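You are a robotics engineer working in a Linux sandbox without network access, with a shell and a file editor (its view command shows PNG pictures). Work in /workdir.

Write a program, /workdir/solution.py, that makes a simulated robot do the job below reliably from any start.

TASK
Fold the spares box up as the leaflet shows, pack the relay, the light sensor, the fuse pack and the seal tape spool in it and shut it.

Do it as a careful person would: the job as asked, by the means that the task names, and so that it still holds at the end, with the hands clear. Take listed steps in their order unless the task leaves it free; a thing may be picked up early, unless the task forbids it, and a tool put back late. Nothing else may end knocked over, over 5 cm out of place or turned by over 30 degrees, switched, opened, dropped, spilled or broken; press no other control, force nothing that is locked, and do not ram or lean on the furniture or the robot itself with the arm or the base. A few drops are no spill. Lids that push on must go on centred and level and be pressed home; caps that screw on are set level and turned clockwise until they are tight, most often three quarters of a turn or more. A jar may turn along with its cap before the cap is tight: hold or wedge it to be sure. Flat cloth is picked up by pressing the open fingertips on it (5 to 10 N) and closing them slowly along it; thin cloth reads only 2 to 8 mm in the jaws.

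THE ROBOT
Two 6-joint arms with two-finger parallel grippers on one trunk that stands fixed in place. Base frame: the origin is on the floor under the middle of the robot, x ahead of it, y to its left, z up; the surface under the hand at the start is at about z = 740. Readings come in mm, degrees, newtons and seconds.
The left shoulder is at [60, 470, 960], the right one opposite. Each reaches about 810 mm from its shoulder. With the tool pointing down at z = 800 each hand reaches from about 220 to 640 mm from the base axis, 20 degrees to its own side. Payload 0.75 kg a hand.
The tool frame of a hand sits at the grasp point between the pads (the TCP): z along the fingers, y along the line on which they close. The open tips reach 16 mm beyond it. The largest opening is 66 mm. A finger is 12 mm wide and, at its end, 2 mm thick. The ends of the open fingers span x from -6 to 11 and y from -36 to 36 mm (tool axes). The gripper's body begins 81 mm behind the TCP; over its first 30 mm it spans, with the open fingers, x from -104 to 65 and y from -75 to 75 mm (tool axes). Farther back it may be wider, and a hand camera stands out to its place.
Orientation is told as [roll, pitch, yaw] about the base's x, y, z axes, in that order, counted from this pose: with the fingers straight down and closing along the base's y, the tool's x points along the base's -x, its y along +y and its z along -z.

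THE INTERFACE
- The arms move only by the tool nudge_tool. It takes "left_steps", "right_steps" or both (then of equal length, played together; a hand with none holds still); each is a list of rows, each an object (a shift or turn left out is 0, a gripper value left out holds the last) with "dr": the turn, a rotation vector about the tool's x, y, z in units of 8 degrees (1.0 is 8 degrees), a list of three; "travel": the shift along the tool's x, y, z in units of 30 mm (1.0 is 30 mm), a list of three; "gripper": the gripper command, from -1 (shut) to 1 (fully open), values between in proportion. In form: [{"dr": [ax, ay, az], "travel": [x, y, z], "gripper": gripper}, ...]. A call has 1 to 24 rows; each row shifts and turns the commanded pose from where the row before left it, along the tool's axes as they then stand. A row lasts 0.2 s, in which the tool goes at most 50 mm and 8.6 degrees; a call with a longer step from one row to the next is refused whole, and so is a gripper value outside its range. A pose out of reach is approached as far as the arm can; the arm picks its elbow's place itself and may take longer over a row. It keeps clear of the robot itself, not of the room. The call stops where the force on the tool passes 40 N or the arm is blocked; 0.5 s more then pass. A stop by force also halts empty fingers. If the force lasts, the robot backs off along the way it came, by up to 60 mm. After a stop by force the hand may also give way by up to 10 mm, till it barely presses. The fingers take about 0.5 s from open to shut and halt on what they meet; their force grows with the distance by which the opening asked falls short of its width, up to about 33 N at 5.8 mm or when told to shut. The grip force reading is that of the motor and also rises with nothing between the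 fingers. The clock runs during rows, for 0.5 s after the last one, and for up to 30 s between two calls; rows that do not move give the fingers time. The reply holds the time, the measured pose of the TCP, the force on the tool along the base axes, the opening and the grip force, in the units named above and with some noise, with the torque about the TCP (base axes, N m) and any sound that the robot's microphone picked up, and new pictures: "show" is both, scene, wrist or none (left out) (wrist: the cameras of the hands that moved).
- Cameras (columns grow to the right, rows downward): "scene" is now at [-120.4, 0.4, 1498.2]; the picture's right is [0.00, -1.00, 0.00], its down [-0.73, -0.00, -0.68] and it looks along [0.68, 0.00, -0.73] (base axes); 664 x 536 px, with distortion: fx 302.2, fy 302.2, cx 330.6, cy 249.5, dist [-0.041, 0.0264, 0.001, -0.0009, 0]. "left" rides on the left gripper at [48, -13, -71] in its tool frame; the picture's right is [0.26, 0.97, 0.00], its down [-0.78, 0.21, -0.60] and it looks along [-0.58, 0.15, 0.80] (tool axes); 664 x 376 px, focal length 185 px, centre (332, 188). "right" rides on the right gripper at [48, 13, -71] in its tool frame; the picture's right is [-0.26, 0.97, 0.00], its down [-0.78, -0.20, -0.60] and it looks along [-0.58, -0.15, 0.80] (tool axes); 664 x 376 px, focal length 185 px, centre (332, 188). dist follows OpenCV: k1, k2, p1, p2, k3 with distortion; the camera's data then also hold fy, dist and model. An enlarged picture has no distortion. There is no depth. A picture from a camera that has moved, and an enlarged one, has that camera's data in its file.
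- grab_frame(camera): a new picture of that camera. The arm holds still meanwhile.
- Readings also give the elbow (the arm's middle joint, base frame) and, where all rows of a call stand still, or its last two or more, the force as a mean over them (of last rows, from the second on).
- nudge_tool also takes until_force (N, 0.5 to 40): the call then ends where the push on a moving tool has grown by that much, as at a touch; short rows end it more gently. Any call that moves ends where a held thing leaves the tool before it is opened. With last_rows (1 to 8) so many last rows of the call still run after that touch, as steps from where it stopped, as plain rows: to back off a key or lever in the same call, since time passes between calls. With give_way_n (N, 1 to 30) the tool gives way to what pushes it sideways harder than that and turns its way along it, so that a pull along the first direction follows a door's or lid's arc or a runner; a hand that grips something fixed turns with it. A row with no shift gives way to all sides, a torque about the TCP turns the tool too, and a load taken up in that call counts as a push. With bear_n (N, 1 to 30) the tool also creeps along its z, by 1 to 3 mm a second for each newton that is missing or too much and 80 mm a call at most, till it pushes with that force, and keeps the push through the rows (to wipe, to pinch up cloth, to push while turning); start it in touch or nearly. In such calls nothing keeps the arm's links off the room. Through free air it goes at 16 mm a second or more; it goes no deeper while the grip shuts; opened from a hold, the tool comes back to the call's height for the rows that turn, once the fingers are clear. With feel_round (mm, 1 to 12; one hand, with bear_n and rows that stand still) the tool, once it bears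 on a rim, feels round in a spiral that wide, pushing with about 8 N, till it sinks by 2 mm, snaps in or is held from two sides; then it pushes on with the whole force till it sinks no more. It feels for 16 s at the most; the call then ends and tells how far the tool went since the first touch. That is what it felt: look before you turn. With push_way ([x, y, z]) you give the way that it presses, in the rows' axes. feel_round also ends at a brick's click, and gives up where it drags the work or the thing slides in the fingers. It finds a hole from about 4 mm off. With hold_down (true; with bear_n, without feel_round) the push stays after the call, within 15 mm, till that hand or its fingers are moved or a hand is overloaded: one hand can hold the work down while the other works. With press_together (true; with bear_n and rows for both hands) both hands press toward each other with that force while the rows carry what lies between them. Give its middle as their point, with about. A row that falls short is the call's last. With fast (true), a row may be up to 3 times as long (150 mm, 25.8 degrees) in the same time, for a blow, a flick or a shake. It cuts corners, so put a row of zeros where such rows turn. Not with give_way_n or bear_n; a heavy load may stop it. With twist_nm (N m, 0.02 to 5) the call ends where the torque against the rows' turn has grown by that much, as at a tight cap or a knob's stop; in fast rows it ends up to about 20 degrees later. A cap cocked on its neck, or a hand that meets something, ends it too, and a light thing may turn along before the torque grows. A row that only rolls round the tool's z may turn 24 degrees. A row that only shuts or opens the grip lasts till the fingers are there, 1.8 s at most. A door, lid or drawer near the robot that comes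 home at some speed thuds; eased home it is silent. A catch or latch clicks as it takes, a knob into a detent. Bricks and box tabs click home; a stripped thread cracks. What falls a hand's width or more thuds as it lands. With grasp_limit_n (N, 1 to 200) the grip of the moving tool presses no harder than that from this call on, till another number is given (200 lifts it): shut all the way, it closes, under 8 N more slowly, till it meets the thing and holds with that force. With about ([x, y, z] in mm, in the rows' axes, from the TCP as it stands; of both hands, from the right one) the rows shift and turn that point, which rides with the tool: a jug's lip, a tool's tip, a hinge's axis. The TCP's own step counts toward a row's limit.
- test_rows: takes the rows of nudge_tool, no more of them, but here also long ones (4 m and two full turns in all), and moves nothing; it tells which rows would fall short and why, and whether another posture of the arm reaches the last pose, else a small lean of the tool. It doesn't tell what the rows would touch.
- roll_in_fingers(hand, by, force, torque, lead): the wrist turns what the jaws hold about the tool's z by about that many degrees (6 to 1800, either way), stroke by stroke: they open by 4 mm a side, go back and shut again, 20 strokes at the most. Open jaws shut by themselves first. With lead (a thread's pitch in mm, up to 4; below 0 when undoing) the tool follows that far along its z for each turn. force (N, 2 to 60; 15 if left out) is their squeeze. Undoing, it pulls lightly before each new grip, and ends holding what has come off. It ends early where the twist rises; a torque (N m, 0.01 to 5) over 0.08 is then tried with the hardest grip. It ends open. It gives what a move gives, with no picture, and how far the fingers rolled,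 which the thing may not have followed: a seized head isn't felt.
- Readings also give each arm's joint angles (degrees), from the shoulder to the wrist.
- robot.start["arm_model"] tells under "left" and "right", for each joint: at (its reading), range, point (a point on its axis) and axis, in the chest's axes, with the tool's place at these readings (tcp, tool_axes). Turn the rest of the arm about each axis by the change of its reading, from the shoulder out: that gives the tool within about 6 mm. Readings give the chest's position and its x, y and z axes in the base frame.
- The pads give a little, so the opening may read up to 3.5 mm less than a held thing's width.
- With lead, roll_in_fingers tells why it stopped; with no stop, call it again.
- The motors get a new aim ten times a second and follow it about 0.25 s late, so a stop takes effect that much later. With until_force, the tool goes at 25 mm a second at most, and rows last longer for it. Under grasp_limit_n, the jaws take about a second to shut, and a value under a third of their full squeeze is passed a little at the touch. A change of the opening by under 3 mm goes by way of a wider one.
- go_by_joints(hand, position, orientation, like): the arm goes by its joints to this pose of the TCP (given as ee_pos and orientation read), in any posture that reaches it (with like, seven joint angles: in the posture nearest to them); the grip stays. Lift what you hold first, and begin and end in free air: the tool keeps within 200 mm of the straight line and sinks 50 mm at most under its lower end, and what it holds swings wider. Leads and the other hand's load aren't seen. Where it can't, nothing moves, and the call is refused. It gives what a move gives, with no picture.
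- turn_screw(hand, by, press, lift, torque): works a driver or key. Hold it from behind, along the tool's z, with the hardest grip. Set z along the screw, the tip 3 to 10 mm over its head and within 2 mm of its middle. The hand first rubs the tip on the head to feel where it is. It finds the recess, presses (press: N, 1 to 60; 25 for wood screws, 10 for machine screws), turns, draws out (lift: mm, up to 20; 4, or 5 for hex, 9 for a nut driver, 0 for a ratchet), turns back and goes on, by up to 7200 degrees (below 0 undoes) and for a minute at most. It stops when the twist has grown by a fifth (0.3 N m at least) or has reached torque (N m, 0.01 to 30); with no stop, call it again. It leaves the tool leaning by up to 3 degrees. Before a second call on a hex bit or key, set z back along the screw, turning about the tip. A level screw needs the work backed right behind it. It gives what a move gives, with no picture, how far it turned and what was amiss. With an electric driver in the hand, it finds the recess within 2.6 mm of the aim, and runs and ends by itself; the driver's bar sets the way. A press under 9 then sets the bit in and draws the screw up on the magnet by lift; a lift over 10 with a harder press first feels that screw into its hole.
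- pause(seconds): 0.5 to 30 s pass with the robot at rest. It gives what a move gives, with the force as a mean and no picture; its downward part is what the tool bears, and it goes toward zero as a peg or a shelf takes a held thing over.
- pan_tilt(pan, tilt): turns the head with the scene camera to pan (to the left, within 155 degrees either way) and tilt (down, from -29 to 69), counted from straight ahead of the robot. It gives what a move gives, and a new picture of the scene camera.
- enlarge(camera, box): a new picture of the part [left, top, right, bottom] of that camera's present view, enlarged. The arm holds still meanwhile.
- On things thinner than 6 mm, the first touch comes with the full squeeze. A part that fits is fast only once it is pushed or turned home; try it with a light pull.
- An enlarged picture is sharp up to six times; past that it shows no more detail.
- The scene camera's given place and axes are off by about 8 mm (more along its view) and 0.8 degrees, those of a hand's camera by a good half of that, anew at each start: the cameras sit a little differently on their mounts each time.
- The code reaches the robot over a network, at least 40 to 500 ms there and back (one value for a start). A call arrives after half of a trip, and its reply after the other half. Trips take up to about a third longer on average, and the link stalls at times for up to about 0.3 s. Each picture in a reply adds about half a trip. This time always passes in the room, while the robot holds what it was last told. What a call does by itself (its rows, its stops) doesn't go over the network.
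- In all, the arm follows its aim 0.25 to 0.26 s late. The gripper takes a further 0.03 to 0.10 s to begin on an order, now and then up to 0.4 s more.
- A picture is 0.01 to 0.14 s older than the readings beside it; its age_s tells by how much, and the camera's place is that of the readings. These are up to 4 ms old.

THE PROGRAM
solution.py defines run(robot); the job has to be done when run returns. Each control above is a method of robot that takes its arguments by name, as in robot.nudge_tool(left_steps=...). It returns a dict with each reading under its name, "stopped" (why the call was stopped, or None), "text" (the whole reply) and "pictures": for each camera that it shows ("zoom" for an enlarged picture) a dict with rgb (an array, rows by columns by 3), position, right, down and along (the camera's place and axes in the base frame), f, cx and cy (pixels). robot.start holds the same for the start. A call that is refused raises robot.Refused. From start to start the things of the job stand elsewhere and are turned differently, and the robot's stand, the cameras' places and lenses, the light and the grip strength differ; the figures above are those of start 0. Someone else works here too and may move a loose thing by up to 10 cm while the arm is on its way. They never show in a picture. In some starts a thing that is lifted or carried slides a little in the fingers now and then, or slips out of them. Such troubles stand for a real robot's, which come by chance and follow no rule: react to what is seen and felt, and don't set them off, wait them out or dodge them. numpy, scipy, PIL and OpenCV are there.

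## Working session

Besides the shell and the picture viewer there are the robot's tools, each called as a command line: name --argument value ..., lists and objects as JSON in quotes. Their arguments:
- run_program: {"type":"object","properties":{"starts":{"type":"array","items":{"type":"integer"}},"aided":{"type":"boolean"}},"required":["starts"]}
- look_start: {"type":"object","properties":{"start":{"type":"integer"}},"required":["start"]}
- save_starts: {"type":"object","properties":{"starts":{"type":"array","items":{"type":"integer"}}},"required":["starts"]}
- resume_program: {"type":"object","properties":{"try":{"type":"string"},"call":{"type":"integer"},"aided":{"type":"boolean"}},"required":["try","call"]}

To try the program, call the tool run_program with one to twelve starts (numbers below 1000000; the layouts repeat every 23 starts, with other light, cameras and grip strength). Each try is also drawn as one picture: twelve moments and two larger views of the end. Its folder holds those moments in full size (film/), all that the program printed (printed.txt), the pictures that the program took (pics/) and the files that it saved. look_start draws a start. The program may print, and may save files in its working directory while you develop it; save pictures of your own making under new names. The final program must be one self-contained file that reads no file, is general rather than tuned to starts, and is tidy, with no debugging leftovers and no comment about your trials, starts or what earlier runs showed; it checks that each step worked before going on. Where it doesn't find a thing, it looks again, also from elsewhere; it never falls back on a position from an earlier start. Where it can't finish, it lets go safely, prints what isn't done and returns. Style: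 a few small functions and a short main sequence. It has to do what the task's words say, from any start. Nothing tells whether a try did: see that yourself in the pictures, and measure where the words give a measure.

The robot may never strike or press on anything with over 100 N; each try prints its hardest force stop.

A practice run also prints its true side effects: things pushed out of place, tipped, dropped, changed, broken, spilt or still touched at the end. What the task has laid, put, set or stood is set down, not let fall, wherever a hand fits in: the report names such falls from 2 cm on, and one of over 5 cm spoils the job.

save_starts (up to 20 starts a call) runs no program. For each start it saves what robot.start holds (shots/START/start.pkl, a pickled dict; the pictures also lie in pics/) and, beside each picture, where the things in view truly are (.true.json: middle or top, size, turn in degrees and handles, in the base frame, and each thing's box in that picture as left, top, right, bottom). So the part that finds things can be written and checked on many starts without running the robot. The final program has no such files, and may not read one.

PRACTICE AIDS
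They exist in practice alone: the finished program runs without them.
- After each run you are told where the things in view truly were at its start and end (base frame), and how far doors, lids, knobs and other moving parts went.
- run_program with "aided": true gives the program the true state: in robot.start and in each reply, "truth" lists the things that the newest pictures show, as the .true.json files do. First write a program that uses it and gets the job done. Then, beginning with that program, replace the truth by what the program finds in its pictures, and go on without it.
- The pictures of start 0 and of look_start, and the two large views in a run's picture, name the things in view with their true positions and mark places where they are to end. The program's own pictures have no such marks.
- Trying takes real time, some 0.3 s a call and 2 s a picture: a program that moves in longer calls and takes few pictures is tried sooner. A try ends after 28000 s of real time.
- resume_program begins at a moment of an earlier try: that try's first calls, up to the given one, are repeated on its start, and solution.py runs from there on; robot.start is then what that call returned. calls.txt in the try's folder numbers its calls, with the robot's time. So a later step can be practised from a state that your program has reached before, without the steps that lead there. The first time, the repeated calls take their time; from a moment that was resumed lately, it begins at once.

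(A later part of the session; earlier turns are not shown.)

run_program --starts '[46,47,48,49,50,51,52,53,78,81,83,56]' --aided true

```text
start 46: the program ran to its end; ended at 546 s after 304 calls; force stops 0; side effects: none; picture: runs/088_start46/film.png
truly, at the start (base frame, mm): spares box middle [466.0, -14.0, 741.0], turned 164.0 degrees; relay middle [506.0, 218.0, 750.0], turned 64.0 degrees; spares box inside top [465.0, -15.0, 743.0], turned 164.0 degrees; light sensor middle [516.0, 350.0, 749.0], turned -75.0 degrees; fuse pack middle [489.0, -383.0, 749.0], turned 138.0 degrees; seal tape spool middle [345.0, -340.0, 748.0], turned 47.0 degrees; spares box right lid wing middle [318.0, -169.0, 741.0], turned to 0.0 degrees (shut 90.0, open 0.0); spares box right back ear middle [333.0, -75.0, 741.0], turned to 0.0 degrees (shut 90.0, open 0.0); spares box right front ear middle [386.0, 110.0, 741.0], turned to -0.0 degrees (shut 90.0, open 0.0); spares box lid middle [415.0, -193.0, 741.0], turned to -0.0 degrees (shut 90.0, open 0.0); spares box right side middle [359.0, 16.0, 741.0], turned to 0.0 degrees (shut 90.0, open 0.0); spares box back wall middle [440.0, -106.0, 741.0], turned to -0.0 degrees (shut 90.0, open 0.0); spares box lid flap middle [392.0, -276.0, 741.0], turned to 0.0 degrees (shut 90.0, open 0.0); spares box front wall middle [492.0, 79.0, 741.0], turned to -0.0 degrees (shut 90.0, open 0.0); spares box wall top middle [499.0, 105.0, 741.0], turned to -0.0 degrees (shut 90.0, open 0.0); spares box inner wall middle [506.0, 131.0, 741.0], turned to 0.0 degrees (shut 90.0, open 0.0)
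truly, at the end (base frame, mm): spares box middle [414.0, -19.0, 742.0], turned 178.0 degrees; relay middle [506.0, 218.0, 750.0], turned 64.0 degrees; spares box inside top [414.0, -21.0, 743.0], turned 178.0 degrees; light sensor middle [516.0, 350.0, 749.0], turned -75.0 degrees; fuse pack middle [489.0, -383.0, 749.0], turned 138.0 degrees; seal tape spool middle [345.0, -340.0, 748.0], turned 47.0 degrees; spares box right lid wing middle [308.0, -205.0, 742.0], turned to 0.1 degrees (shut 90.0, open 0.0); spares box lid flap middle [405.0, -291.0, 742.0], turned to -0.0 degrees (shut 90.0, open 0.0); spares box lid middle [408.0, -205.0, 742.0], turned to 0.1 degrees (shut 90.0, open 0.0); spares box right back ear middle [353.0, -82.0, 765.0], turned to 97.1 degrees (shut 90.0, open 0.0); spares box wall top middle [416.0, 49.0, 789.0], turned to 93.9 degrees (shut 90.0, open 0.0); spares box right front ear middle [359.0, 51.0, 765.0], turned to 89.6 degrees (shut 90.0, open 0.0); spares box back wall middle [411.0, -115.0, 742.0], turned to -0.1 degrees (shut 90.0, open 0.0); spares box front wall middle [416.0, 53.0, 766.0], turned to 89.4 degrees (shut 90.0, open 0.0); spares box left back ear middle [471.0, -87.0, 766.0], turned to 95.5 degrees (shut 90.0, open 0.0); spares box left lid wing middle [508.0, -211.0, 742.0], turned to 0.1 degrees (shut 90.0, open 0.0)
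truly, parts that move: spares box right lid wing turns from 90 (shut) to 0 (open) degrees: 0 at the start, 0 to 0.1 on the way, 0.1 at the end; spares box right back ear turns from 90 (shut) to 0 (open) degrees: 0 at the start, -76.1 to 166.2 on the way, 97.1 at the end; spares box right front ear turns from 90 (shut) to 0 (open) degrees: -0 at the start, -72 to 166.6 on the way, 89.6 at the end; spares box lid turns from 90 (shut) to 0 (open) degrees: -0 at the start, -0.1 to 0.1 on the way, 0.1 at the end; spares box right side turns from 90 (shut) to 0 (open) degrees: 0 at the start, 0 to 160.1 on the way, 90.7 at the end; spares box back wall turns from 90 (shut) to 0 (open) degrees: -0 at the start, -1.3 to 0.3 on the way, -0.1 at the end; spares box lid flap turns from 90 (shut) to 0 (open) degrees: 0 at the start, 0 to 0 on the way, -0 at the end; spares box front wall turns from 90 (shut) to 0 (open) degrees: -0 at the start, -0.2 to 91.3 on the way, 89.4 at the end
272 locking the front wall: inject1
279 locking the front wall: not yet
304 Not done: dev stop, and the steps after it.
304 calls 546 s

start 47: the program ran to its end; ended at 555 s after 308 calls; force stops 0; side effects: none; picture: runs/088_start47/film.png
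truly, at the start (base frame, mm): spares box middle [460.0, -54.0, 741.0], turned -157.0 degrees; relay middle [669.0, 371.0, 750.0], turned 37.0 degrees; spares box inside top [460.0, -55.0, 743.0], turned -157.0 degrees; light sensor middle [434.0, 329.0, 749.0], turned -173.0 degrees; fuse pack middle [682.0, -374.0, 749.0], turned 170.0 degrees; seal tape spool middle [372.0, -359.0, 748.0], turned -41.0 degrees; spares box right side middle [358.0, -97.0, 741.0], turned to 0.0 degrees (shut 90.0, open 0.0); spares box right back ear middle [395.0, -184.0, 741.0], turned to 0.0 degrees (shut 90.0, open 0.0); spares box inner wall middle [402.0, 85.0, 741.0], turned to 0.0 degrees (shut 90.0, open 0.0); spares box wall top middle [412.0, 60.0, 741.0], turned to -0.0 degrees (shut 90.0, open 0.0); spares box right front ear middle [320.0, -7.0, 741.0], turned to -0.0 degrees (shut 90.0, open 0.0); spares box front wall middle [423.0, 34.0, 741.0], turned to -0.0 degrees (shut 90.0, open 0.0); spares box right lid wing middle [441.0, -267.0, 741.0], turned to 0.0 degrees (shut 90.0, open 0.0); spares box back wall middle [497.0, -142.0, 741.0], turned to -0.0 degrees (shut 90.0, open 0.0); spares box left front ear middle [524.0, 79.0, 741.0], turned to -0.0 degrees (shut 90.0, open 0.0); spares box lid middle [532.0, -226.0, 741.0], turned to -0.0 degrees (shut 90.0, open 0.0)
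truly, at the end (base frame, mm): spares box middle [409.0, 14.0, 742.0], turned 180.0 degrees; relay middle [669.0, 371.0, 750.0], turned 37.0 degrees; spares box inside top [409.0, 12.0, 743.0], turned 180.0 degrees; light sensor middle [434.0, 329.0, 749.0], turned -173.0 degrees; fuse pack middle [682.0, -374.0, 749.0], turned 170.0 degrees; seal tape spool middle [372.0, -359.0, 748.0], turned -41.0 degrees; spares box lid flap middle [408.0, -258.0, 742.0], turned to -0.0 degrees (shut 90.0, open 0.0); spares box right lid wing middle [308.0, -175.0, 742.0], turned to 0.0 degrees (shut 90.0, open 0.0); spares box wall top middle [409.0, 83.0, 789.0], turned to 95.1 degrees (shut 90.0, open 0.0); spares box lid middle [408.0, -172.0, 742.0], turned to 0.1 degrees (shut 90.0, open 0.0); spares box right front ear middle [352.0, 83.0, 765.0], turned to 89.6 degrees (shut 90.0, open 0.0); spares box front wall middle [409.0, 86.0, 766.0], turned to 89.5 degrees (shut 90.0, open 0.0); spares box inner wall middle [409.0, 79.0, 765.0], turned to 85.3 degrees (shut 90.0, open 0.0); spares box right back ear middle [350.0, -51.0, 765.0], turned to 96.5 degrees (shut 90.0, open 0.0); spares box left front ear middle [466.0, 82.0, 765.0], turned to 89.6 degrees (shut 90.0, open 0.0); spares box back wall middle [409.0, -82.0, 742.0], turned to -0.1 degrees (shut 90.0, open 0.0)
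truly, parts that move: spares box right side turns from 90 (shut) to 0 (open) degrees: 0 at the start, 0 to 157.9 on the way, 91.5 at the end; spares box right back ear turns from 90 (shut) to 0 (open) degrees: 0 at the start, -68.9 to 165.1 on the way, 96.5 at the end; spares box inner wall turns from 90 (shut) to 0 (open) degrees: 0 at the start, 0 to 109.9 on the way, 85.3 at the end; spares box wall top turns from 90 (shut) to 0 (open) degrees: -0 at the start, -0 to 98 on the way, 95.1 at the end; spares box right front ear turns from 90 (shut) to 0 (open) degrees: -0 at the start, -68.9 to 160.8 on the way, 89.6 at the end; spares box front wall turns from 90 (shut) to 0 (open) degrees: -0 at the start, -0 to 91.1 on the way, 89.5 at the end; spares box right lid wing turns from 90 (shut) to 0 (open) degrees: 0 at the start, 0 to 0 on the way, 0 at the end; spares box back wall turns from 90 (shut) to 0 (open) degrees: -0 at the start, -1.2 to 0.5 on the way, -0.1 at the end
274 locking the front wall: inject0
281 locking the front wall: not yet
308 Not done: dev stop, and the steps after it.
308 calls 555 s

start 48: the program ran to its end; ended at 582 s after 300 calls; force stops 0; side effects: none; picture: runs/088_start48/film.png
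truly, at the start (base frame, mm): spares box middle [457.0, 67.0, 741.0], turned 166.0 degrees; relay middle [401.0, 311.0, 750.0], turned -75.0 degrees; spares box inside top [457.0, 66.0, 743.0], turned 166.0 degrees; light sensor middle [487.0, 387.0, 749.0], turned 1.0 degrees; fuse pack middle [388.0, -372.0, 749.0], turned -128.0 degrees; seal tape spool middle [557.0, -294.0, 748.0], turned -43.0 degrees; spares box right front ear middle [374.0, 189.0, 741.0], turned to -0.0 degrees (shut 90.0, open 0.0); spares box right lid wing middle [314.0, -92.0, 741.0], turned to 0.0 degrees (shut 90.0, open 0.0); spares box right side middle [350.0, 94.0, 741.0], turned to 0.0 degrees (shut 90.0, open 0.0); spares box front wall middle [480.0, 160.0, 741.0], turned to -0.0 degrees (shut 90.0, open 0.0); spares box lid middle [412.0, -113.0, 741.0], turned to -0.0 degrees (shut 90.0, open 0.0); spares box wall top middle [487.0, 187.0, 741.0], turned to -0.0 degrees (shut 90.0, open 0.0); spares box lid flap middle [391.0, -197.0, 741.0], turned to 0.0 degrees (shut 90.0, open 0.0); spares box right back ear middle [327.0, 2.0, 741.0], turned to 0.0 degrees (shut 90.0, open 0.0); spares box inner wall middle [494.0, 213.0, 741.0], turned to 0.0 degrees (shut 90.0, open 0.0); spares box back wall middle [434.0, -26.0, 741.0], turned to -0.0 degrees (shut 90.0, open 0.0)
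truly, at the end (base frame, mm): spares box middle [409.0, 14.0, 742.0], turned 179.0 degrees; relay middle [401.0, 311.0, 750.0], turned -75.0 degrees; spares box inside top [409.0, 12.0, 743.0], turned 179.0 degrees; light sensor middle [487.0, 387.0, 749.0], turned 1.0 degrees; fuse pack middle [388.0, -372.0, 749.0], turned -128.0 degrees; seal tape spool middle [557.0, -294.0, 748.0], turned -43.0 degrees; spares box wall top middle [410.0, 82.0, 789.0], turned to 93.8 degrees (shut 90.0, open 0.0); spares box lid flap middle [402.0, -258.0, 742.0], turned to 0.0 degrees (shut 90.0, open 0.0); spares box right lid wing middle [304.0, -173.0, 742.0], turned to 0.0 degrees (shut 90.0, open 0.0); spares box right front ear middle [353.0, 84.0, 765.0], turned to 89.6 degrees (shut 90.0, open 0.0); spares box lid middle [404.0, -172.0, 742.0], turned to 0.0 degrees (shut 90.0, open 0.0); spares box front wall middle [410.0, 86.0, 766.0], turned to 89.4 degrees (shut 90.0, open 0.0); spares box inner wall middle [410.0, 79.0, 765.0], turned to 85.3 degrees (shut 90.0, open 0.0); spares box right back ear middle [348.0, -49.0, 765.0], turned to 97.3 degrees (shut 90.0, open 0.0); spares box left front ear middle [468.0, 81.0, 766.0], turned to 89.6 degrees (shut 90.0, open 0.0); spares box right side middle [322.0, 16.0, 766.0], turned to 90.4 degrees (shut 90.0, open 0.0)
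truly, parts that move: spares box right front ear turns from 90 (shut) to 0 (open) degrees: -0 at the start, -73.3 to 163.1 on the way, 89.6 at the end; spares box right lid wing turns from 90 (shut) to 0 (open) degrees: 0 at the start, 0 to 0 on the way, 0 at the end; spares box right side turns from 90 (shut) to 0 (open) degrees: 0 at the start, 0 to 159.9 on the way, 90.4 at the end; spares box front wall turns from 90 (shut) to 0 (open) degrees: -0 at the start, -0 to 91.3 on the way, 89.4 at the end; spares box lid turns from 90 (shut) to 0 (open) degrees: -0 at the start, -0.1 to -0 on the way, 0 at the end; spares box wall top turns from 90 (shut) to 0 (open) degrees: -0 at the start, -0 to 97.2 on the way, 93.8 at the end; spares box lid flap turns from 90 (shut) to 0 (open) degrees: 0 at the start, 0 to 0 on the way, 0 at the end; spares box right back ear turns from 90 (shut) to 0 (open) degrees: 0 at the start, -75.5 to 166.3 on the way, 97.3 at the end
268 locking the front wall: inject1
275 locking the front wall: not yet
300 Not done: dev stop, and the steps after it.
300 calls 581 s

start 49: the program ran to its end; ended at 606 s after 315 calls; force stops 0; side effects: none; picture: runs/088_start49/film.png
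truly, at the start (base frame, mm): spares box middle [408.0, -30.0, 741.0], turned 7.0 degrees; relay middle [418.0, 323.0, 750.0], turned -177.0 degrees; spares box inside top [408.0, -28.0, 743.0], turned 7.0 degrees; light sensor middle [662.0, 258.0, 749.0], turned 22.0 degrees; fuse pack middle [433.0, -308.0, 749.0], turned 10.0 degrees; seal tape spool middle [562.0, -346.0, 748.0], turned 73.0 degrees; spares box left lid wing middle [284.0, 145.0, 741.0], turned to 0.0 degrees (shut 90.0, open 0.0); spares box lid middle [384.0, 155.0, 741.0], turned to 0.0 degrees (shut 90.0, open 0.0); spares box back wall middle [396.0, 65.0, 741.0], turned to -0.0 degrees (shut 90.0, open 0.0); spares box left back ear middle [286.0, 50.0, 741.0], turned to 0.0 degrees (shut 90.0, open 0.0); spares box lid flap middle [373.0, 240.0, 741.0], turned to 0.0 degrees (shut 90.0, open 0.0); spares box right lid wing middle [483.0, 171.0, 741.0], turned to 0.0 degrees (shut 90.0, open 0.0); spares box left front ear middle [311.0, -141.0, 741.0], turned to -0.0 degrees (shut 90.0, open 0.0); spares box left side middle [298.0, -44.0, 741.0], turned to 0.0 degrees (shut 90.0, open 0.0); spares box right back ear middle [505.0, 79.0, 741.0], turned to 0.0 degrees (shut 90.0, open 0.0); spares box wall top middle [424.0, -152.0, 741.0], turned to -0.0 degrees (shut 90.0, open 0.0)
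truly, at the end (base frame, mm): spares box middle [409.0, -15.0, 742.0], turned 1.0 degrees; relay middle [418.0, 323.0, 750.0], turned -177.0 degrees; spares box inside top [409.0, -13.0, 743.0], turned 1.0 degrees; light sensor middle [662.0, 258.0, 749.0], turned 22.0 degrees; fuse pack middle [433.0, -308.0, 749.0], turned 10.0 degrees; seal tape spool middle [562.0, -346.0, 748.0], turned 73.0 degrees; spares box wall top middle [410.0, -83.0, 789.0], turned to 92.4 degrees (shut 90.0, open 0.0); spares box lid flap middle [405.0, 258.0, 742.0], turned to 0.0 degrees (shut 90.0, open 0.0); spares box left lid wing middle [306.0, 173.0, 742.0], turned to 0.0 degrees (shut 90.0, open 0.0); spares box lid middle [406.0, 172.0, 741.0], turned to 0.0 degrees (shut 90.0, open 0.0); spares box front wall middle [410.0, -86.0, 766.0], turned to 89.4 degrees (shut 90.0, open 0.0); spares box inner wall middle [410.0, -79.0, 766.0], turned to 86.7 degrees (shut 90.0, open 0.0); spares box left back ear middle [348.0, 50.0, 766.0], turned to 95.4 degrees (shut 90.0, open 0.0); spares box back wall middle [408.0, 81.0, 742.0], turned to -0.0 degrees (shut 90.0, open 0.0); spares box right lid wing middle [506.0, 176.0, 742.0], turned to 0.2 degrees (shut 90.0, open 0.0); spares box left side middle [322.0, -16.0, 766.0], turned to 90.0 degrees (shut 90.0, open 0.0)
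truly, parts that move: spares box left lid wing turns from 90 (shut) to 0 (open) degrees: 0 at the start, 0 to 0 on the way, 0 at the end; spares box lid turns from 90 (shut) to 0 (open) degrees: 0 at the start, -0.1 to 0 on the way, 0 at the end; spares box back wall turns from 90 (shut) to 0 (open) degrees: -0 at the start, -0.7 to 0.4 on the way, -0 at the end; spares box left back ear turns from 90 (shut) to 0 (open) degrees: 0 at the start, -65.1 to 163.8 on the way, 95.4 at the end; spares box lid flap turns from 90 (shut) to 0 (open) degrees: 0 at the start, 0 to 0 on the way, 0 at the end; spares box right lid wing turns from 90 (shut) to 0 (open) degrees: 0 at the start, 0 to 0.2 on the way, 0.2 at the end; spares box left front ear turns from 90 (shut) to 0 (open) degrees: -0 at the start, -64.7 to 164.1 on the way, 89.6 at the end; spares box left side turns from 90 (shut) to 0 (open) degrees: 0 at the start, 0 to 156.7 on the way, 90 at the end
271 locking the front wall: inject1
278 locking the front wall: not yet
315 Not done: dev stop, and the steps after it.
315 calls 606 s

start 50: the program ran to its end; ended at 606 s after 303 calls; force stops 0; side effects: none; picture: runs/088_start50/film.png
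truly, at the start (base frame, mm): spares box middle [431.0, -57.0, 741.0], turned 143.0 degrees; relay middle [568.0, 263.0, 750.0], turned 136.0 degrees; spares box inside top [430.0, -58.0, 743.0], turned 143.0 degrees; light sensor middle [529.0, 327.0, 749.0], turned -22.0 degrees; fuse pack middle [594.0, -271.0, 749.0], turned 169.0 degrees; seal tape spool middle [383.0, -414.0, 748.0], turned -24.0 degrees; spares box lid middle [319.0, -205.0, 741.0], turned to -0.0 degrees (shut 90.0, open 0.0); spares box left lid wing middle [397.0, -268.0, 741.0], turned to 0.0 degrees (shut 90.0, open 0.0); spares box back wall middle [374.0, -133.0, 741.0], turned to -0.0 degrees (shut 90.0, open 0.0); spares box lid flap middle [267.0, -274.0, 741.0], turned to 0.0 degrees (shut 90.0, open 0.0); spares box left back ear middle [462.0, -199.0, 741.0], turned to 0.0 degrees (shut 90.0, open 0.0); spares box right lid wing middle [237.0, -147.0, 741.0], turned to 0.0 degrees (shut 90.0, open 0.0); spares box right front ear middle [402.0, 88.0, 741.0], turned to -0.0 degrees (shut 90.0, open 0.0); spares box right back ear middle [286.0, -66.0, 741.0], turned to 0.0 degrees (shut 90.0, open 0.0); spares box right side middle [343.0, 10.0, 741.0], turned to 0.0 degrees (shut 90.0, open 0.0); spares box left side middle [520.0, -124.0, 741.0], turned to 0.0 degrees (shut 90.0, open 0.0)
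truly, at the end (base frame, mm): spares box middle [412.0, 2.0, 742.0], turned 179.0 degrees; relay middle [568.0, 263.0, 750.0], turned 136.0 degrees; spares box inside top [412.0, 0.0, 743.0], turned 179.0 degrees; light sensor middle [529.0, 327.0, 749.0], turned -22.0 degrees; fuse pack middle [594.0, -271.0, 749.0], turned 169.0 degrees; seal tape spool middle [383.0, -414.0, 748.0], turned -24.0 degrees; spares box lid flap middle [405.0, -270.0, 742.0], turned to -0.0 degrees (shut 90.0, open 0.0); spares box right lid wing middle [307.0, -185.0, 742.0], turned to 0.0 degrees (shut 90.0, open 0.0); spares box wall top middle [413.0, 70.0, 789.0], turned to 93.2 degrees (shut 90.0, open 0.0); spares box lid middle [407.0, -185.0, 742.0], turned to 0.1 degrees (shut 90.0, open 0.0); spares box right front ear middle [356.0, 71.0, 765.0], turned to 89.6 degrees (shut 90.0, open 0.0); spares box front wall middle [413.0, 73.0, 766.0], turned to 89.4 degrees (shut 90.0, open 0.0); spares box inner wall middle [413.0, 66.0, 765.0], turned to 85.9 degrees (shut 90.0, open 0.0); spares box right back ear middle [351.0, -62.0, 765.0], turned to 96.9 degrees (shut 90.0, open 0.0); spares box back wall middle [409.0, -94.0, 742.0], turned to -0.1 degrees (shut 90.0, open 0.0); spares box left lid wing middle [507.0, -190.0, 742.0], turned to 0.1 degrees (shut 90.0, open 0.0)
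truly, parts that move: spares box lid turns from 90 (shut) to 0 (open) degrees: -0 at the start, -0.1 to 0.1 on the way, 0.1 at the end; spares box left lid wing turns from 90 (shut) to 0 (open) degrees: 0 at the start, 0 to 0.1 on the way, 0.1 at the end; spares box back wall turns from 90 (shut) to 0 (open) degrees: -0 at the start, -1.3 to 0.3 on the way, -0.1 at the end; spares box lid flap turns from 90 (shut) to 0 (open) degrees: 0 at the start, 0 to 0 on the way, -0 at the end; spares box left back ear turns from 90 (shut) to 0 (open) degrees: 0 at the start, -48.1 to 165.2 on the way, 96.3 at the end; spares box right lid wing turns from 90 (shut) to 0 (open) degrees: 0 at the start, 0 to 0 on the way, 0 at the end; spares box right front ear turns from 90 (shut) to 0 (open) degrees: -0 at the start, -73.6 to 166 on the way, 89.6 at the end; spares box right back ear turns from 90 (shut) to 0 (open) degrees: 0 at the start, -77.1 to 165.6 on the way, 96.9 at the end
270 locking the front wall: inject0
277 locking the front wall: not yet
303 Not done: dev stop, and the steps after it.
303 calls 605 s

start 51: the program ran to its end; ended at 591 s after 311 calls; force stops 0; side effects: none; picture: runs/088_start51/film.png
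truly, at the start (base frame, mm): spares box middle [423.0, 49.0, 741.0], turned 173.0 degrees; relay middle [259.0, 255.0, 750.0], turned 104.0 degrees; spares box inside top [423.0, 47.0, 743.0], turned 173.0 degrees; light sensor middle [550.0, 319.0, 749.0], turned -127.0 degrees; fuse pack middle [306.0, -318.0, 749.0], turned 38.0 degrees; seal tape spool middle [436.0, -391.0, 748.0], turned -22.0 degrees; spares box front wall middle [435.0, 144.0, 741.0], turned to -0.0 degrees (shut 90.0, open 0.0); spares box wall top middle [438.0, 171.0, 741.0], turned to -0.0 degrees (shut 90.0, open 0.0); spares box right front ear middle [325.0, 159.0, 741.0], turned to -0.0 degrees (shut 90.0, open 0.0); spares box inner wall middle [442.0, 198.0, 741.0], turned to 0.0 degrees (shut 90.0, open 0.0); spares box right side middle [313.0, 62.0, 741.0], turned to 0.0 degrees (shut 90.0, open 0.0); spares box lid flap middle [390.0, -221.0, 741.0], turned to 0.0 degrees (shut 90.0, open 0.0); spares box lid middle [401.0, -136.0, 741.0], turned to -0.0 degrees (shut 90.0, open 0.0); spares box left front ear middle [545.0, 132.0, 741.0], turned to -0.0 degrees (shut 90.0, open 0.0); spares box right lid wing middle [301.0, -127.0, 741.0], turned to 0.0 degrees (shut 90.0, open 0.0); spares box left side middle [533.0, 35.0, 741.0], turned to 0.0 degrees (shut 90.0, open 0.0)
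truly, at the end (base frame, mm): spares box middle [407.0, 12.0, 742.0], turned 179.0 degrees; relay middle [259.0, 255.0, 750.0], turned 104.0 degrees; spares box inside top [407.0, 11.0, 743.0], turned 179.0 degrees; light sensor middle [550.0, 319.0, 749.0], turned -127.0 degrees; fuse pack middle [306.0, -318.0, 749.0], turned 38.0 degrees; seal tape spool middle [436.0, -391.0, 748.0], turned -22.0 degrees; spares box wall top middle [408.0, 81.0, 789.0], turned to 94.9 degrees (shut 90.0, open 0.0); spares box lid flap middle [405.0, -260.0, 742.0], turned to -0.0 degrees (shut 90.0, open 0.0); spares box right lid wing middle [305.0, -176.0, 742.0], turned to 0.0 degrees (shut 90.0, open 0.0); spares box lid middle [406.0, -174.0, 742.0], turned to 0.1 degrees (shut 90.0, open 0.0); spares box front wall middle [408.0, 84.0, 766.0], turned to 89.4 degrees (shut 90.0, open 0.0); spares box inner wall middle [408.0, 77.0, 765.0], turned to 84.2 degrees (shut 90.0, open 0.0); spares box right back ear middle [347.0, -52.0, 765.0], turned to 96.7 degrees (shut 90.0, open 0.0); spares box left front ear middle [465.0, 80.0, 765.0], turned to 89.6 degrees (shut 90.0, open 0.0); spares box back wall middle [406.0, -83.0, 742.0], turned to -0.1 degrees (shut 90.0, open 0.0); spares box right side middle [321.0, 13.0, 766.0], turned to 90.3 degrees (shut 90.0, open 0.0)
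truly, parts that move: spares box front wall turns from 90 (shut) to 0 (open) degrees: -0 at the start, -0 to 91.3 on the way, 89.4 at the end; spares box wall top turns from 90 (shut) to 0 (open) degrees: -0 at the start, -0 to 97.1 on the way, 94.9 at the end; spares box right front ear turns from 90 (shut) to 0 (open) degrees: -0 at the start, -71 to 160.9 on the way, 89.6 at the end; spares box inner wall turns from 90 (shut) to 0 (open) degrees: 0 at the start, 0 to 109.5 on the way, 84.2 at the end; spares box right side turns from 90 (shut) to 0 (open) degrees: 0 at the start, 0 to 160.1 on the way, 90.3 at the end; spares box lid flap turns from 90 (shut) to 0 (open) degrees: 0 at the start, 0 to 0 on the way, -0 at the end; spares box lid turns from 90 (shut) to 0 (open) degrees: -0 at the start, -0.1 to 0.1 on the way, 0.1 at the end; spares box left front ear turns from 90 (shut) to 0 (open) degrees: -0 at the start, -56.5 to 164.7 on the way, 89.6 at the end
278 locking the front wall: inject1
285 locking the front wall: not yet
311 Not done: dev stop, and the steps after it.
311 calls 590 s

start 52: the program ran to its end; ended at 863 s after 413 calls; force stops 0; side effects: none; picture: runs/088_start52/film.png
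truly, at the start (base frame, mm): spares box middle [439.0, -125.0, 741.0], turned 156.0 degrees; relay middle [328.0, 253.0, 750.0], turned 129.0 degrees; spares box inside top [439.0, -127.0, 743.0], turned 156.0 degrees; light sensor middle [509.0, 300.0, 749.0], turned 53.0 degrees; fuse pack middle [642.0, -409.0, 749.0], turned -171.0 degrees; seal tape spool middle [527.0, -374.0, 748.0], turned -13.0 degrees; spares box lid middle [363.0, -295.0, 741.0], turned to -0.0 degrees (shut 90.0, open 0.0); spares box left lid wing middle [453.0, -339.0, 741.0], turned to 0.0 degrees (shut 90.0, open 0.0); spares box back wall middle [400.0, -213.0, 741.0], turned to -0.0 degrees (shut 90.0, open 0.0); spares box lid flap middle [327.0, -374.0, 741.0], turned to 0.0 degrees (shut 90.0, open 0.0); spares box left back ear middle [501.0, -258.0, 741.0], turned to 0.0 degrees (shut 90.0, open 0.0); spares box right lid wing middle [270.0, -257.0, 741.0], turned to 0.0 degrees (shut 90.0, open 0.0); spares box right back ear middle [300.0, -167.0, 741.0], turned to 0.0 degrees (shut 90.0, open 0.0); spares box right front ear middle [379.0, 9.0, 741.0], turned to -0.0 degrees (shut 90.0, open 0.0); spares box left side middle [540.0, -171.0, 741.0], turned to 0.0 degrees (shut 90.0, open 0.0); spares box right side middle [339.0, -80.0, 741.0], turned to 0.0 degrees (shut 90.0, open 0.0)
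truly, at the end (base frame, mm): spares box middle [413.0, 28.0, 741.0], turned 179.0 degrees; relay middle [327.0, 260.0, 750.0], turned 130.0 degrees; spares box inside top [413.0, 27.0, 743.0], turned 179.0 degrees; light sensor middle [509.0, 300.0, 749.0], turned 53.0 degrees; fuse pack middle [642.0, -409.0, 749.0], turned -171.0 degrees; seal tape spool middle [527.0, -374.0, 748.0], turned -13.0 degrees; spares box inner wall middle [414.0, 108.0, 794.0], turned to 80.1 degrees (shut 90.0, open 0.0); spares box wall top middle [415.0, 130.0, 783.0], turned to 27.7 degrees (shut 90.0, open 0.0); spares box lid flap middle [408.0, -244.0, 742.0], turned to 0.0 degrees (shut 90.0, open 0.0); spares box right lid wing middle [309.0, -159.0, 742.0], turned to 0.2 degrees (shut 90.0, open 0.0); spares box right front ear middle [357.0, 98.0, 765.0], turned to 89.2 degrees (shut 90.0, open 0.0); spares box lid middle [409.0, -158.0, 741.0], turned to -0.0 degrees (shut 90.0, open 0.0); spares box front wall middle [414.0, 115.0, 761.0], turned to 52.0 degrees (shut 90.0, open 0.0); spares box left front ear middle [471.0, 96.0, 765.0], turned to 89.5 degrees (shut 90.0, open 0.0); spares box right back ear middle [352.0, -35.0, 765.0], turned to 98.3 degrees (shut 90.0, open 0.0); spares box right side middle [327.0, 30.0, 766.0], turned to 91.3 degrees (shut 90.0, open 0.0)
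truly, parts that move: spares box lid turns from 90 (shut) to 0 (open) degrees: -0 at the start, -0.1 to 0.2 on the way, -0 at the end; spares box left lid wing turns from 90 (shut) to 0 (open) degrees: 0 at the start, 0 to 0.2 on the way, 0.2 at the end; spares box back wall turns from 90 (shut) to 0 (open) degrees: -0 at the start, -1.1 to 0.5 on the way, -0 at the end; spares box lid flap turns from 90 (shut) to 0 (open) degrees: 0 at the start, 0 to 0 on the way, 0 at the end; spares box left back ear turns from 90 (shut) to 0 (open) degrees: 0 at the start, -56 to 162.4 on the way, 94.7 at the end; spares box right lid wing turns from 90 (shut) to 0 (open) degrees: 0 at the start, 0 to 0.2 on the way, 0.2 at the end; spares box right back ear turns from 90 (shut) to 0 (open) degrees: 0 at the start, -75.7 to 167.6 on the way, 98.3 at the end; spares box right front ear turns from 90 (shut) to 0 (open) degrees: -0 at the start, -72.2 to 169.1 on the way, 89.2 at the end
286 locking the front wall: inject0
293 locking the front wall: not yet
317 locking the front wall: not yet
352 locking the front wall: not yet
376 locking the front wall: not yet
413 locking the front wall: not yet
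413 Not done: locking the front wall, and the steps after it.
413 calls 861 s

start 53: the program ran to its end; ended at 669 s after 329 calls; force stops 0; side effects: none; picture: runs/088_start53/film.png
truly, at the start (base frame, mm): spares box middle [415.0, -57.0, 741.0], turned -163.0 degrees; relay middle [479.0, 344.0, 750.0], turned -91.0 degrees; spares box inside top [415.0, -59.0, 743.0], turned -163.0 degrees; light sensor middle [326.0, 323.0, 749.0], turned -82.0 degrees; fuse pack middle [364.0, -365.0, 749.0], turned 154.0 degrees; seal tape spool middle [501.0, -415.0, 748.0], turned -161.0 degrees; spares box right back ear middle [337.0, -181.0, 741.0], turned to 0.0 degrees (shut 90.0, open 0.0); spares box right side middle [309.0, -90.0, 741.0], turned to 0.0 degrees (shut 90.0, open 0.0); spares box right front ear middle [281.0, 4.0, 741.0], turned to -0.0 degrees (shut 90.0, open 0.0); spares box inner wall middle [371.0, 86.0, 741.0], turned to 0.0 degrees (shut 90.0, open 0.0); spares box wall top middle [379.0, 61.0, 741.0], turned to -0.0 degrees (shut 90.0, open 0.0); spares box back wall middle [443.0, -149.0, 741.0], turned to -0.0 degrees (shut 90.0, open 0.0); spares box front wall middle [387.0, 34.0, 741.0], turned to -0.0 degrees (shut 90.0, open 0.0); spares box right lid wing middle [375.0, -267.0, 741.0], turned to 0.0 degrees (shut 90.0, open 0.0); spares box lid middle [470.0, -235.0, 741.0], turned to -0.0 degrees (shut 90.0, open 0.0); spares box left front ear middle [492.0, 68.0, 741.0], turned to -0.0 degrees (shut 90.0, open 0.0)
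truly, at the end (base frame, mm): spares box middle [413.0, 12.0, 742.0], turned 179.0 degrees; relay middle [479.0, 344.0, 750.0], turned -91.0 degrees; spares box inside top [413.0, 10.0, 743.0], turned 179.0 degrees; light sensor middle [326.0, 323.0, 749.0], turned -82.0 degrees; fuse pack middle [364.0, -365.0, 749.0], turned 154.0 degrees; seal tape spool middle [501.0, -415.0, 748.0], turned -161.0 degrees; spares box lid flap middle [407.0, -260.0, 742.0], turned to 0.0 degrees (shut 90.0, open 0.0); spares box wall top middle [415.0, 81.0, 789.0], turned to 92.1 degrees (shut 90.0, open 0.0); spares box right lid wing middle [309.0, -175.0, 742.0], turned to 0.2 degrees (shut 90.0, open 0.0); spares box lid middle [409.0, -174.0, 742.0], turned to 0.0 degrees (shut 90.0, open 0.0); spares box right front ear middle [359.0, 82.0, 765.0], turned to 89.6 degrees (shut 90.0, open 0.0); spares box front wall middle [415.0, 84.0, 766.0], turned to 89.4 degrees (shut 90.0, open 0.0); spares box inner wall middle [415.0, 77.0, 766.0], turned to 87.0 degrees (shut 90.0, open 0.0); spares box right back ear middle [353.0, -53.0, 765.0], turned to 94.3 degrees (shut 90.0, open 0.0); spares box left front ear middle [473.0, 79.0, 766.0], turned to 89.6 degrees (shut 90.0, open 0.0); spares box back wall middle [411.0, -84.0, 742.0], turned to -0.0 degrees (shut 90.0, open 0.0)
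truly, parts that move: spares box right back ear turns from 90 (shut) to 0 (open) degrees: 0 at the start, -55.2 to 161 on the way, 94.3 at the end; spares box right side turns from 90 (shut) to 0 (open) degrees: 0 at the start, 0 to 153.7 on the way, 91.6 at the end; spares box right front ear turns from 90 (shut) to 0 (open) degrees: -0 at the start, -55.3 to 163 on the way, 89.6 at the end; spares box inner wall turns from 90 (shut) to 0 (open) degrees: 0 at the start, 0 to 120.4 on the way, 87 at the end; spares box wall top turns from 90 (shut) to 0 (open) degrees: -0 at the start, -0 to 93.5 on the way, 92.1 at the end; spares box back wall turns from 90 (shut) to 0 (open) degrees: -0 at the start, -1.5 to 0.2 on the way, -0 at the end; spares box front wall turns from 90 (shut) to 0 (open) degrees: -0 at the start, -0 to 91.4 on the way, 89.4 at the end; spares box right lid wing turns from 90 (shut) to 0 (open) degrees: 0 at the start, 0 to 0.3 on the way, 0.2 at the end
273 locking the front wall: inject0
280 locking the front wall: not yet
297 locking the front wall: stopped in row 6 (left hand): the held thing left the tool; the commanded pose is now the measured one
304 locking the front wall: not yet
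329 Not done: dev stop, and the steps after it.
329 calls 668 s

start 78: the program ran to its end; ended at 646 s after 308 calls; force stops 0; side effects: none; picture: runs/088_start78/film.png
truly, at the start (base frame, mm): spares box middle [469.0, 86.0, 741.0], turned 149.0 degrees; relay middle [366.0, 324.0, 750.0], turned 112.0 degrees; spares box inside top [468.0, 84.0, 743.0], turned 149.0 degrees; light sensor middle [654.0, 343.0, 749.0], turned 145.0 degrees; fuse pack middle [595.0, -365.0, 749.0], turned -83.0 degrees; seal tape spool middle [375.0, -349.0, 748.0], turned 9.0 degrees; spares box lid flap middle [329.0, -148.0, 741.0], turned to 0.0 degrees (shut 90.0, open 0.0); spares box lid middle [374.0, -74.0, 741.0], turned to 0.0 degrees (shut 90.0, open 0.0); spares box right lid wing middle [286.0, -25.0, 741.0], turned to 0.0 degrees (shut 90.0, open 0.0); spares box right side middle [374.0, 143.0, 741.0], turned to 0.0 degrees (shut 90.0, open 0.0); spares box right front ear middle [425.0, 226.0, 741.0], turned to -0.0 degrees (shut 90.0, open 0.0); spares box left lid wing middle [458.0, -128.0, 741.0], turned to 0.0 degrees (shut 90.0, open 0.0); spares box back wall middle [420.0, 4.0, 741.0], turned to -0.0 degrees (shut 90.0, open 0.0); spares box right back ear middle [326.0, 61.0, 741.0], turned to 0.0 degrees (shut 90.0, open 0.0); spares box front wall middle [519.0, 168.0, 741.0], turned to -0.0 degrees (shut 90.0, open 0.0); spares box wall top middle [533.0, 192.0, 741.0], turned to -0.0 degrees (shut 90.0, open 0.0)
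truly, at the end (base frame, mm): spares box middle [413.0, 18.0, 742.0], turned -179.0 degrees; relay middle [366.0, 324.0, 750.0], turned 112.0 degrees; spares box inside top [413.0, 16.0, 743.0], turned -179.0 degrees; light sensor middle [654.0, 343.0, 749.0], turned 145.0 degrees; fuse pack middle [595.0, -365.0, 749.0], turned -83.0 degrees; seal tape spool middle [375.0, -349.0, 748.0], turned 9.0 degrees; spares box wall top middle [412.0, 87.0, 789.0], turned to 95.1 degrees (shut 90.0, open 0.0); spares box right lid wing middle [316.0, -173.0, 742.0], turned to 0.1 degrees (shut 90.0, open 0.0); spares box lid flap middle [418.0, -254.0, 742.0], turned to 0.0 degrees (shut 90.0, open 0.0); spares box right front ear middle [355.0, 86.0, 765.0], turned to 89.6 degrees (shut 90.0, open 0.0); spares box lid middle [416.0, -168.0, 741.0], turned to 0.0 degrees (shut 90.0, open 0.0); spares box front wall middle [412.0, 90.0, 766.0], turned to 89.5 degrees (shut 90.0, open 0.0); spares box inner wall middle [412.0, 83.0, 765.0], turned to 85.3 degrees (shut 90.0, open 0.0); spares box right back ear middle [355.0, -47.0, 765.0], turned to 98.1 degrees (shut 90.0, open 0.0); spares box left front ear middle [469.0, 87.0, 766.0], turned to 89.6 degrees (shut 90.0, open 0.0); spares box back wall middle [415.0, -78.0, 742.0], turned to -0.0 degrees (shut 90.0, open 0.0)
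truly, parts that move: spares box lid flap turns from 90 (shut) to 0 (open) degrees: 0 at the start, 0 to 0 on the way, 0 at the end; spares box lid turns from 90 (shut) to 0 (open) degrees: 0 at the start, -0.1 to 0 on the way, 0 at the end; spares box right lid wing turns from 90 (shut) to 0 (open) degrees: 0 at the start, 0 to 0.1 on the way, 0.1 at the end; spares box right side turns from 90 (shut) to 0 (open) degrees: 0 at the start, 0 to 159.9 on the way, 90.8 at the end; spares box right front ear turns from 90 (shut) to 0 (open) degrees: -0 at the start, -75.7 to 166.5 on the way, 89.6 at the end; spares box left lid wing turns from 90 (shut) to 0 (open) degrees: 0 at the start, 0 to 0.1 on the way, 0.1 at the end; spares box back wall turns from 90 (shut) to 0 (open) degrees: -0 at the start, -1.1 to 0.4 on the way, -0 at the end; spares box right back ear turns from 90 (shut) to 0 (open) degrees: 0 at the start, -75.7 to 166.6 on the way, 98.1 at the end
275 locking the front wall: inject1
282 locking the front wall: not yet
308 Not done: dev stop, and the steps after it.
308 calls 645 s

start 81: the program ran to its end; ended at 672 s after 313 calls; force stops 0; side effects: none; picture: runs/088_start81/film.png
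truly, at the start (base frame, mm): spares box middle [407.0, 50.0, 741.0], turned -162.0 degrees; relay middle [303.0, 290.0, 750.0], turned 164.0 degrees; spares box inside top [407.0, 49.0, 743.0], turned -162.0 degrees; light sensor middle [389.0, 335.0, 749.0], turned -69.0 degrees; fuse pack middle [549.0, -311.0, 749.0], turned -9.0 degrees; seal tape spool middle [321.0, -372.0, 748.0], turned 14.0 degrees; spares box right back ear middle [332.0, -75.0, 741.0], turned to 0.0 degrees (shut 90.0, open 0.0); spares box right lid wing middle [371.0, -161.0, 741.0], turned to 0.0 degrees (shut 90.0, open 0.0); spares box back wall middle [437.0, -41.0, 741.0], turned to -0.0 degrees (shut 90.0, open 0.0); spares box lid middle [465.0, -126.0, 741.0], turned to -0.0 degrees (shut 90.0, open 0.0); spares box right side middle [302.0, 16.0, 741.0], turned to 0.0 degrees (shut 90.0, open 0.0); spares box lid flap middle [492.0, -208.0, 741.0], turned to 0.0 degrees (shut 90.0, open 0.0); spares box left lid wing middle [561.0, -98.0, 741.0], turned to 0.0 degrees (shut 90.0, open 0.0); spares box left back ear middle [541.0, -5.0, 741.0], turned to 0.0 degrees (shut 90.0, open 0.0); spares box right front ear middle [271.0, 108.0, 741.0], turned to -0.0 degrees (shut 90.0, open 0.0); spares box front wall middle [377.0, 141.0, 741.0], turned to -0.0 degrees (shut 90.0, open 0.0)
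truly, at the end (base frame, mm): spares box middle [423.0, 17.0, 742.0], turned -179.0 degrees; relay middle [303.0, 290.0, 750.0], turned 164.0 degrees; spares box inside top [423.0, 15.0, 743.0], turned -179.0 degrees; light sensor middle [389.0, 335.0, 749.0], turned -69.0 degrees; fuse pack middle [549.0, -311.0, 749.0], turned -9.0 degrees; seal tape spool middle [321.0, -372.0, 748.0], turned 14.0 degrees; spares box wall top middle [422.0, 85.0, 789.0], turned to 94.5 degrees (shut 90.0, open 0.0); spares box right lid wing middle [325.0, -174.0, 742.0], turned to 0.0 degrees (shut 90.0, open 0.0); spares box lid flap middle [426.0, -256.0, 742.0], turned to -0.0 degrees (shut 90.0, open 0.0); spares box right front ear middle [365.0, 84.0, 766.0], turned to 89.6 degrees (shut 90.0, open 0.0); spares box lid middle [425.0, -170.0, 742.0], turned to 0.1 degrees (shut 90.0, open 0.0); spares box front wall middle [422.0, 88.0, 766.0], turned to 89.4 degrees (shut 90.0, open 0.0); spares box inner wall middle [422.0, 81.0, 765.0], turned to 84.6 degrees (shut 90.0, open 0.0); spares box right back ear middle [364.0, -49.0, 766.0], turned to 97.1 degrees (shut 90.0, open 0.0); spares box left front ear middle [480.0, 86.0, 766.0], turned to 89.6 degrees (shut 90.0, open 0.0); spares box back wall middle [424.0, -79.0, 742.0], turned to -0.1 degrees (shut 90.0, open 0.0)
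truly, parts that move: spares box right back ear turns from 90 (shut) to 0 (open) degrees: 0 at the start, -39.4 to 165.1 on the way, 97.1 at the end; spares box right lid wing turns from 90 (shut) to 0 (open) degrees: 0 at the start, 0 to 0 on the way, 0 at the end; spares box back wall turns from 90 (shut) to 0 (open) degrees: -0 at the start, -0.6 to 0.4 on the way, -0.1 at the end; spares box lid turns from 90 (shut) to 0 (open) degrees: -0 at the start, -0.1 to 0.1 on the way, 0.1 at the end; spares box right side turns from 90 (shut) to 0 (open) degrees: 0 at the start, 0 to 149.4 on the way, 89.7 at the end; spares box lid flap turns from 90 (shut) to 0 (open) degrees: 0 at the start, 0 to 0 on the way, -0 at the end; spares box left lid wing turns from 90 (shut) to 0 (open) degrees: 0 at the start, 0 to 0.1 on the way, 0.1 at the end; spares box left back ear turns from 90 (shut) to 0 (open) degrees: 0 at the start, -59.6 to 165.2 on the way, 97.3 at the end
279 locking the front wall: inject1
286 locking the front wall: not yet
313 Not done: dev stop, and the steps after it.
313 calls 670 s

start 83: the program ran to its end; ended at 528 s after 299 calls; force stops 0; side effects: none; picture: runs/088_start83/film.png
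truly, at the start (base frame, mm): spares box middle [441.0, 60.0, 741.0], turned -172.0 degrees; relay middle [364.0, 315.0, 750.0], turned -6.0 degrees; spares box inside top [441.0, 58.0, 743.0], turned -172.0 degrees; light sensor middle [571.0, 279.0, 749.0], turned 104.0 degrees; fuse pack middle [523.0, -368.0, 749.0], turned -173.0 degrees; seal tape spool middle [412.0, -331.0, 748.0], turned -111.0 degrees; spares box right lid wing middle [368.0, -141.0, 741.0], turned to 0.0 degrees (shut 90.0, open 0.0); spares box lid flap middle [479.0, -210.0, 741.0], turned to 0.0 degrees (shut 90.0, open 0.0); spares box lid middle [467.0, -124.0, 741.0], turned to -0.0 degrees (shut 90.0, open 0.0); spares box right front ear middle [317.0, 141.0, 741.0], turned to -0.0 degrees (shut 90.0, open 0.0); spares box right back ear middle [345.0, -50.0, 741.0], turned to 0.0 degrees (shut 90.0, open 0.0); spares box right side middle [331.0, 44.0, 741.0], turned to 0.0 degrees (shut 90.0, open 0.0); spares box back wall middle [454.0, -35.0, 741.0], turned to -0.0 degrees (shut 90.0, open 0.0); spares box front wall middle [427.0, 155.0, 741.0], turned to -0.0 degrees (shut 90.0, open 0.0); spares box wall top middle [423.0, 182.0, 741.0], turned to -0.0 degrees (shut 90.0, open 0.0); spares box left lid wing middle [566.0, -113.0, 741.0], turned to 0.0 degrees (shut 90.0, open 0.0)
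truly, at the end (base frame, mm): spares box middle [410.0, 9.0, 742.0], turned -179.0 degrees; relay middle [364.0, 315.0, 750.0], turned -6.0 degrees; spares box inside top [410.0, 8.0, 743.0], turned -179.0 degrees; light sensor middle [571.0, 279.0, 749.0], turned 104.0 degrees; fuse pack middle [523.0, -368.0, 749.0], turned -173.0 degrees; seal tape spool middle [412.0, -331.0, 748.0], turned -111.0 degrees; spares box wall top middle [409.0, 78.0, 789.0], turned to 94.4 degrees (shut 90.0, open 0.0); spares box right lid wing middle [312.0, -181.0, 742.0], turned to 0.0 degrees (shut 90.0, open 0.0); spares box lid flap middle [413.0, -263.0, 742.0], turned to 0.0 degrees (shut 90.0, open 0.0); spares box lid middle [412.0, -177.0, 741.0], turned to 0.0 degrees (shut 90.0, open 0.0); spares box right front ear middle [351.0, 77.0, 766.0], turned to 89.6 degrees (shut 90.0, open 0.0); spares box front wall middle [409.0, 81.0, 766.0], turned to 89.4 degrees (shut 90.0, open 0.0); spares box inner wall middle [409.0, 74.0, 765.0], turned to 84.8 degrees (shut 90.0, open 0.0); spares box right back ear middle [351.0, -57.0, 766.0], turned to 94.5 degrees (shut 90.0, open 0.0); spares box left front ear middle [466.0, 79.0, 766.0], turned to 89.6 degrees (shut 90.0, open 0.0); spares box back wall middle [411.0, -86.0, 742.0], turned to -0.0 degrees (shut 90.0, open 0.0)
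truly, parts that move: spares box right lid wing turns from 90 (shut) to 0 (open) degrees: 0 at the start, 0 to 0 on the way, 0 at the end; spares box lid flap turns from 90 (shut) to 0 (open) degrees: 0 at the start, 0 to 0 on the way, 0 at the end; spares box lid turns from 90 (shut) to 0 (open) degrees: -0 at the start, -0 to 0.2 on the way, 0 at the end; spares box right front ear turns from 90 (shut) to 0 (open) degrees: -0 at the start, -35.7 to 165.1 on the way, 89.6 at the end; spares box right back ear turns from 90 (shut) to 0 (open) degrees: 0 at the start, -35.6 to 162.3 on the way, 94.5 at the end; spares box right side turns from 90 (shut) to 0 (open) degrees: 0 at the start, 0 to 148.5 on the way, 89.7 at the end; spares box back wall turns from 90 (shut) to 0 (open) degrees: -0 at the start, -0.8 to 0.5 on the way, -0 at the end; spares box front wall turns from 90 (shut) to 0 (open) degrees: -0 at the start, -0 to 91.4 on the way, 89.4 at the end
266 locking the front wall: inject0
273 locking the front wall: not yet
299 Not done: dev stop, and the steps after it.
299 calls 527 s

start 56: the program ran to its end; ended at 859 s after 417 calls; force stops 0; side effects: none; picture: runs/088_start56/film.png
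truly, at the start (base frame, mm): spares box middle [433.0, -15.0, 741.0], turned -148.0 degrees; relay middle [362.0, 213.0, 750.0], turned -139.0 degrees; spares box inside top [434.0, -16.0, 743.0], turned -148.0 degrees; light sensor middle [464.0, 378.0, 749.0], turned -33.0 degrees; fuse pack middle [479.0, -332.0, 749.0], turned 163.0 degrees; seal tape spool middle [385.0, -316.0, 748.0], turned 149.0 degrees; spares box left front ear middle [476.0, 126.0, 741.0], turned to -0.0 degrees (shut 90.0, open 0.0); spares box inner wall middle [354.0, 113.0, 741.0], turned to 0.0 degrees (shut 90.0, open 0.0); spares box wall top middle [368.0, 90.0, 741.0], turned to -0.0 degrees (shut 90.0, open 0.0); spares box right back ear middle [388.0, -154.0, 741.0], turned to 0.0 degrees (shut 90.0, open 0.0); spares box front wall middle [383.0, 67.0, 741.0], turned to -0.0 degrees (shut 90.0, open 0.0); spares box right lid wing middle [446.0, -228.0, 741.0], turned to 0.0 degrees (shut 90.0, open 0.0); spares box right side middle [338.0, -73.0, 741.0], turned to 0.0 degrees (shut 90.0, open 0.0); spares box back wall middle [483.0, -96.0, 741.0], turned to -0.0 degrees (shut 90.0, open 0.0); spares box lid middle [530.0, -173.0, 741.0], turned to -0.0 degrees (shut 90.0, open 0.0); spares box left side middle [527.0, 43.0, 741.0], turned to 0.0 degrees (shut 90.0, open 0.0)
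truly, at the end (base frame, mm): spares box middle [408.0, 0.0, 742.0], turned 179.0 degrees; relay middle [381.0, 212.0, 750.0], turned -147.0 degrees; spares box inside top [408.0, -2.0, 743.0], turned 179.0 degrees; light sensor middle [464.0, 378.0, 749.0], turned -33.0 degrees; fuse pack middle [476.0, -337.0, 749.0], turned 175.0 degrees; seal tape spool middle [343.0, -333.0, 748.0], turned -179.0 degrees; spares box wall top middle [409.0, 101.0, 782.0], turned to 44.5 degrees (shut 90.0, open 0.0); spares box right lid wing middle [306.0, -188.0, 742.0], turned to 0.1 degrees (shut 90.0, open 0.0); spares box lid flap middle [405.0, -273.0, 742.0], turned to 0.0 degrees (shut 90.0, open 0.0); spares box inner wall middle [409.0, 77.0, 790.0], turned to 74.0 degrees (shut 90.0, open 0.0); spares box lid middle [406.0, -187.0, 741.0], turned to 0.0 degrees (shut 90.0, open 0.0); spares box right front ear middle [352.0, 69.0, 765.0], turned to 88.9 degrees (shut 90.0, open 0.0); spares box right back ear middle [348.0, -65.0, 765.0], turned to 95.3 degrees (shut 90.0, open 0.0); spares box front wall middle [409.0, 86.0, 760.0], turned to 51.0 degrees (shut 90.0, open 0.0); spares box back wall middle [407.0, -96.0, 741.0], turned to -0.0 degrees (shut 90.0, open 0.0); spares box left lid wing middle [506.0, -191.0, 742.0], turned to 0.2 degrees (shut 90.0, open 0.0)
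truly, parts that move: spares box left front ear turns from 90 (shut) to 0 (open) degrees: -0 at the start, -57.4 to 165.2 on the way, 89.5 at the end; spares box inner wall turns from 90 (shut) to 0 (open) degrees: 0 at the start, 0 to 123.8 on the way, 74 at the end; spares box wall top turns from 90 (shut) to 0 (open) degrees: -0 at the start, -0 to 92.2 on the way, 44.5 at the end; spares box right back ear turns from 90 (shut) to 0 (open) degrees: 0 at the start, -76.3 to 162.7 on the way, 95.3 at the end; spares box front wall turns from 90 (shut) to 0 (open) degrees: -0 at the start, -0 to 91.4 on the way, 51 at the end; spares box right lid wing turns from 90 (shut) to 0 (open) degrees: 0 at the start, 0 to 0.1 on the way, 0.1 at the end; spares box right side turns from 90 (shut) to 0 (open) degrees: 0 at the start, 0 to 160.1 on the way, 90.5 at the end; spares box back wall turns from 90 (shut) to 0 (open) degrees: -0 at the start, -0.7 to 2.7 on the way, -0 at the end
277 locking the front wall: inject0
284 locking the front wall: not yet
309 locking the front wall: stopped in row 6 (left hand): the held thing left the tool; the commanded pose is now the measured one
316 locking the front wall: not yet
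342 locking the front wall: not yet
380 locking the front wall: not yet
417 locking the front wall: not yet
417 Not done: locking the front wall, and the steps after it.
417 calls 858 s
```

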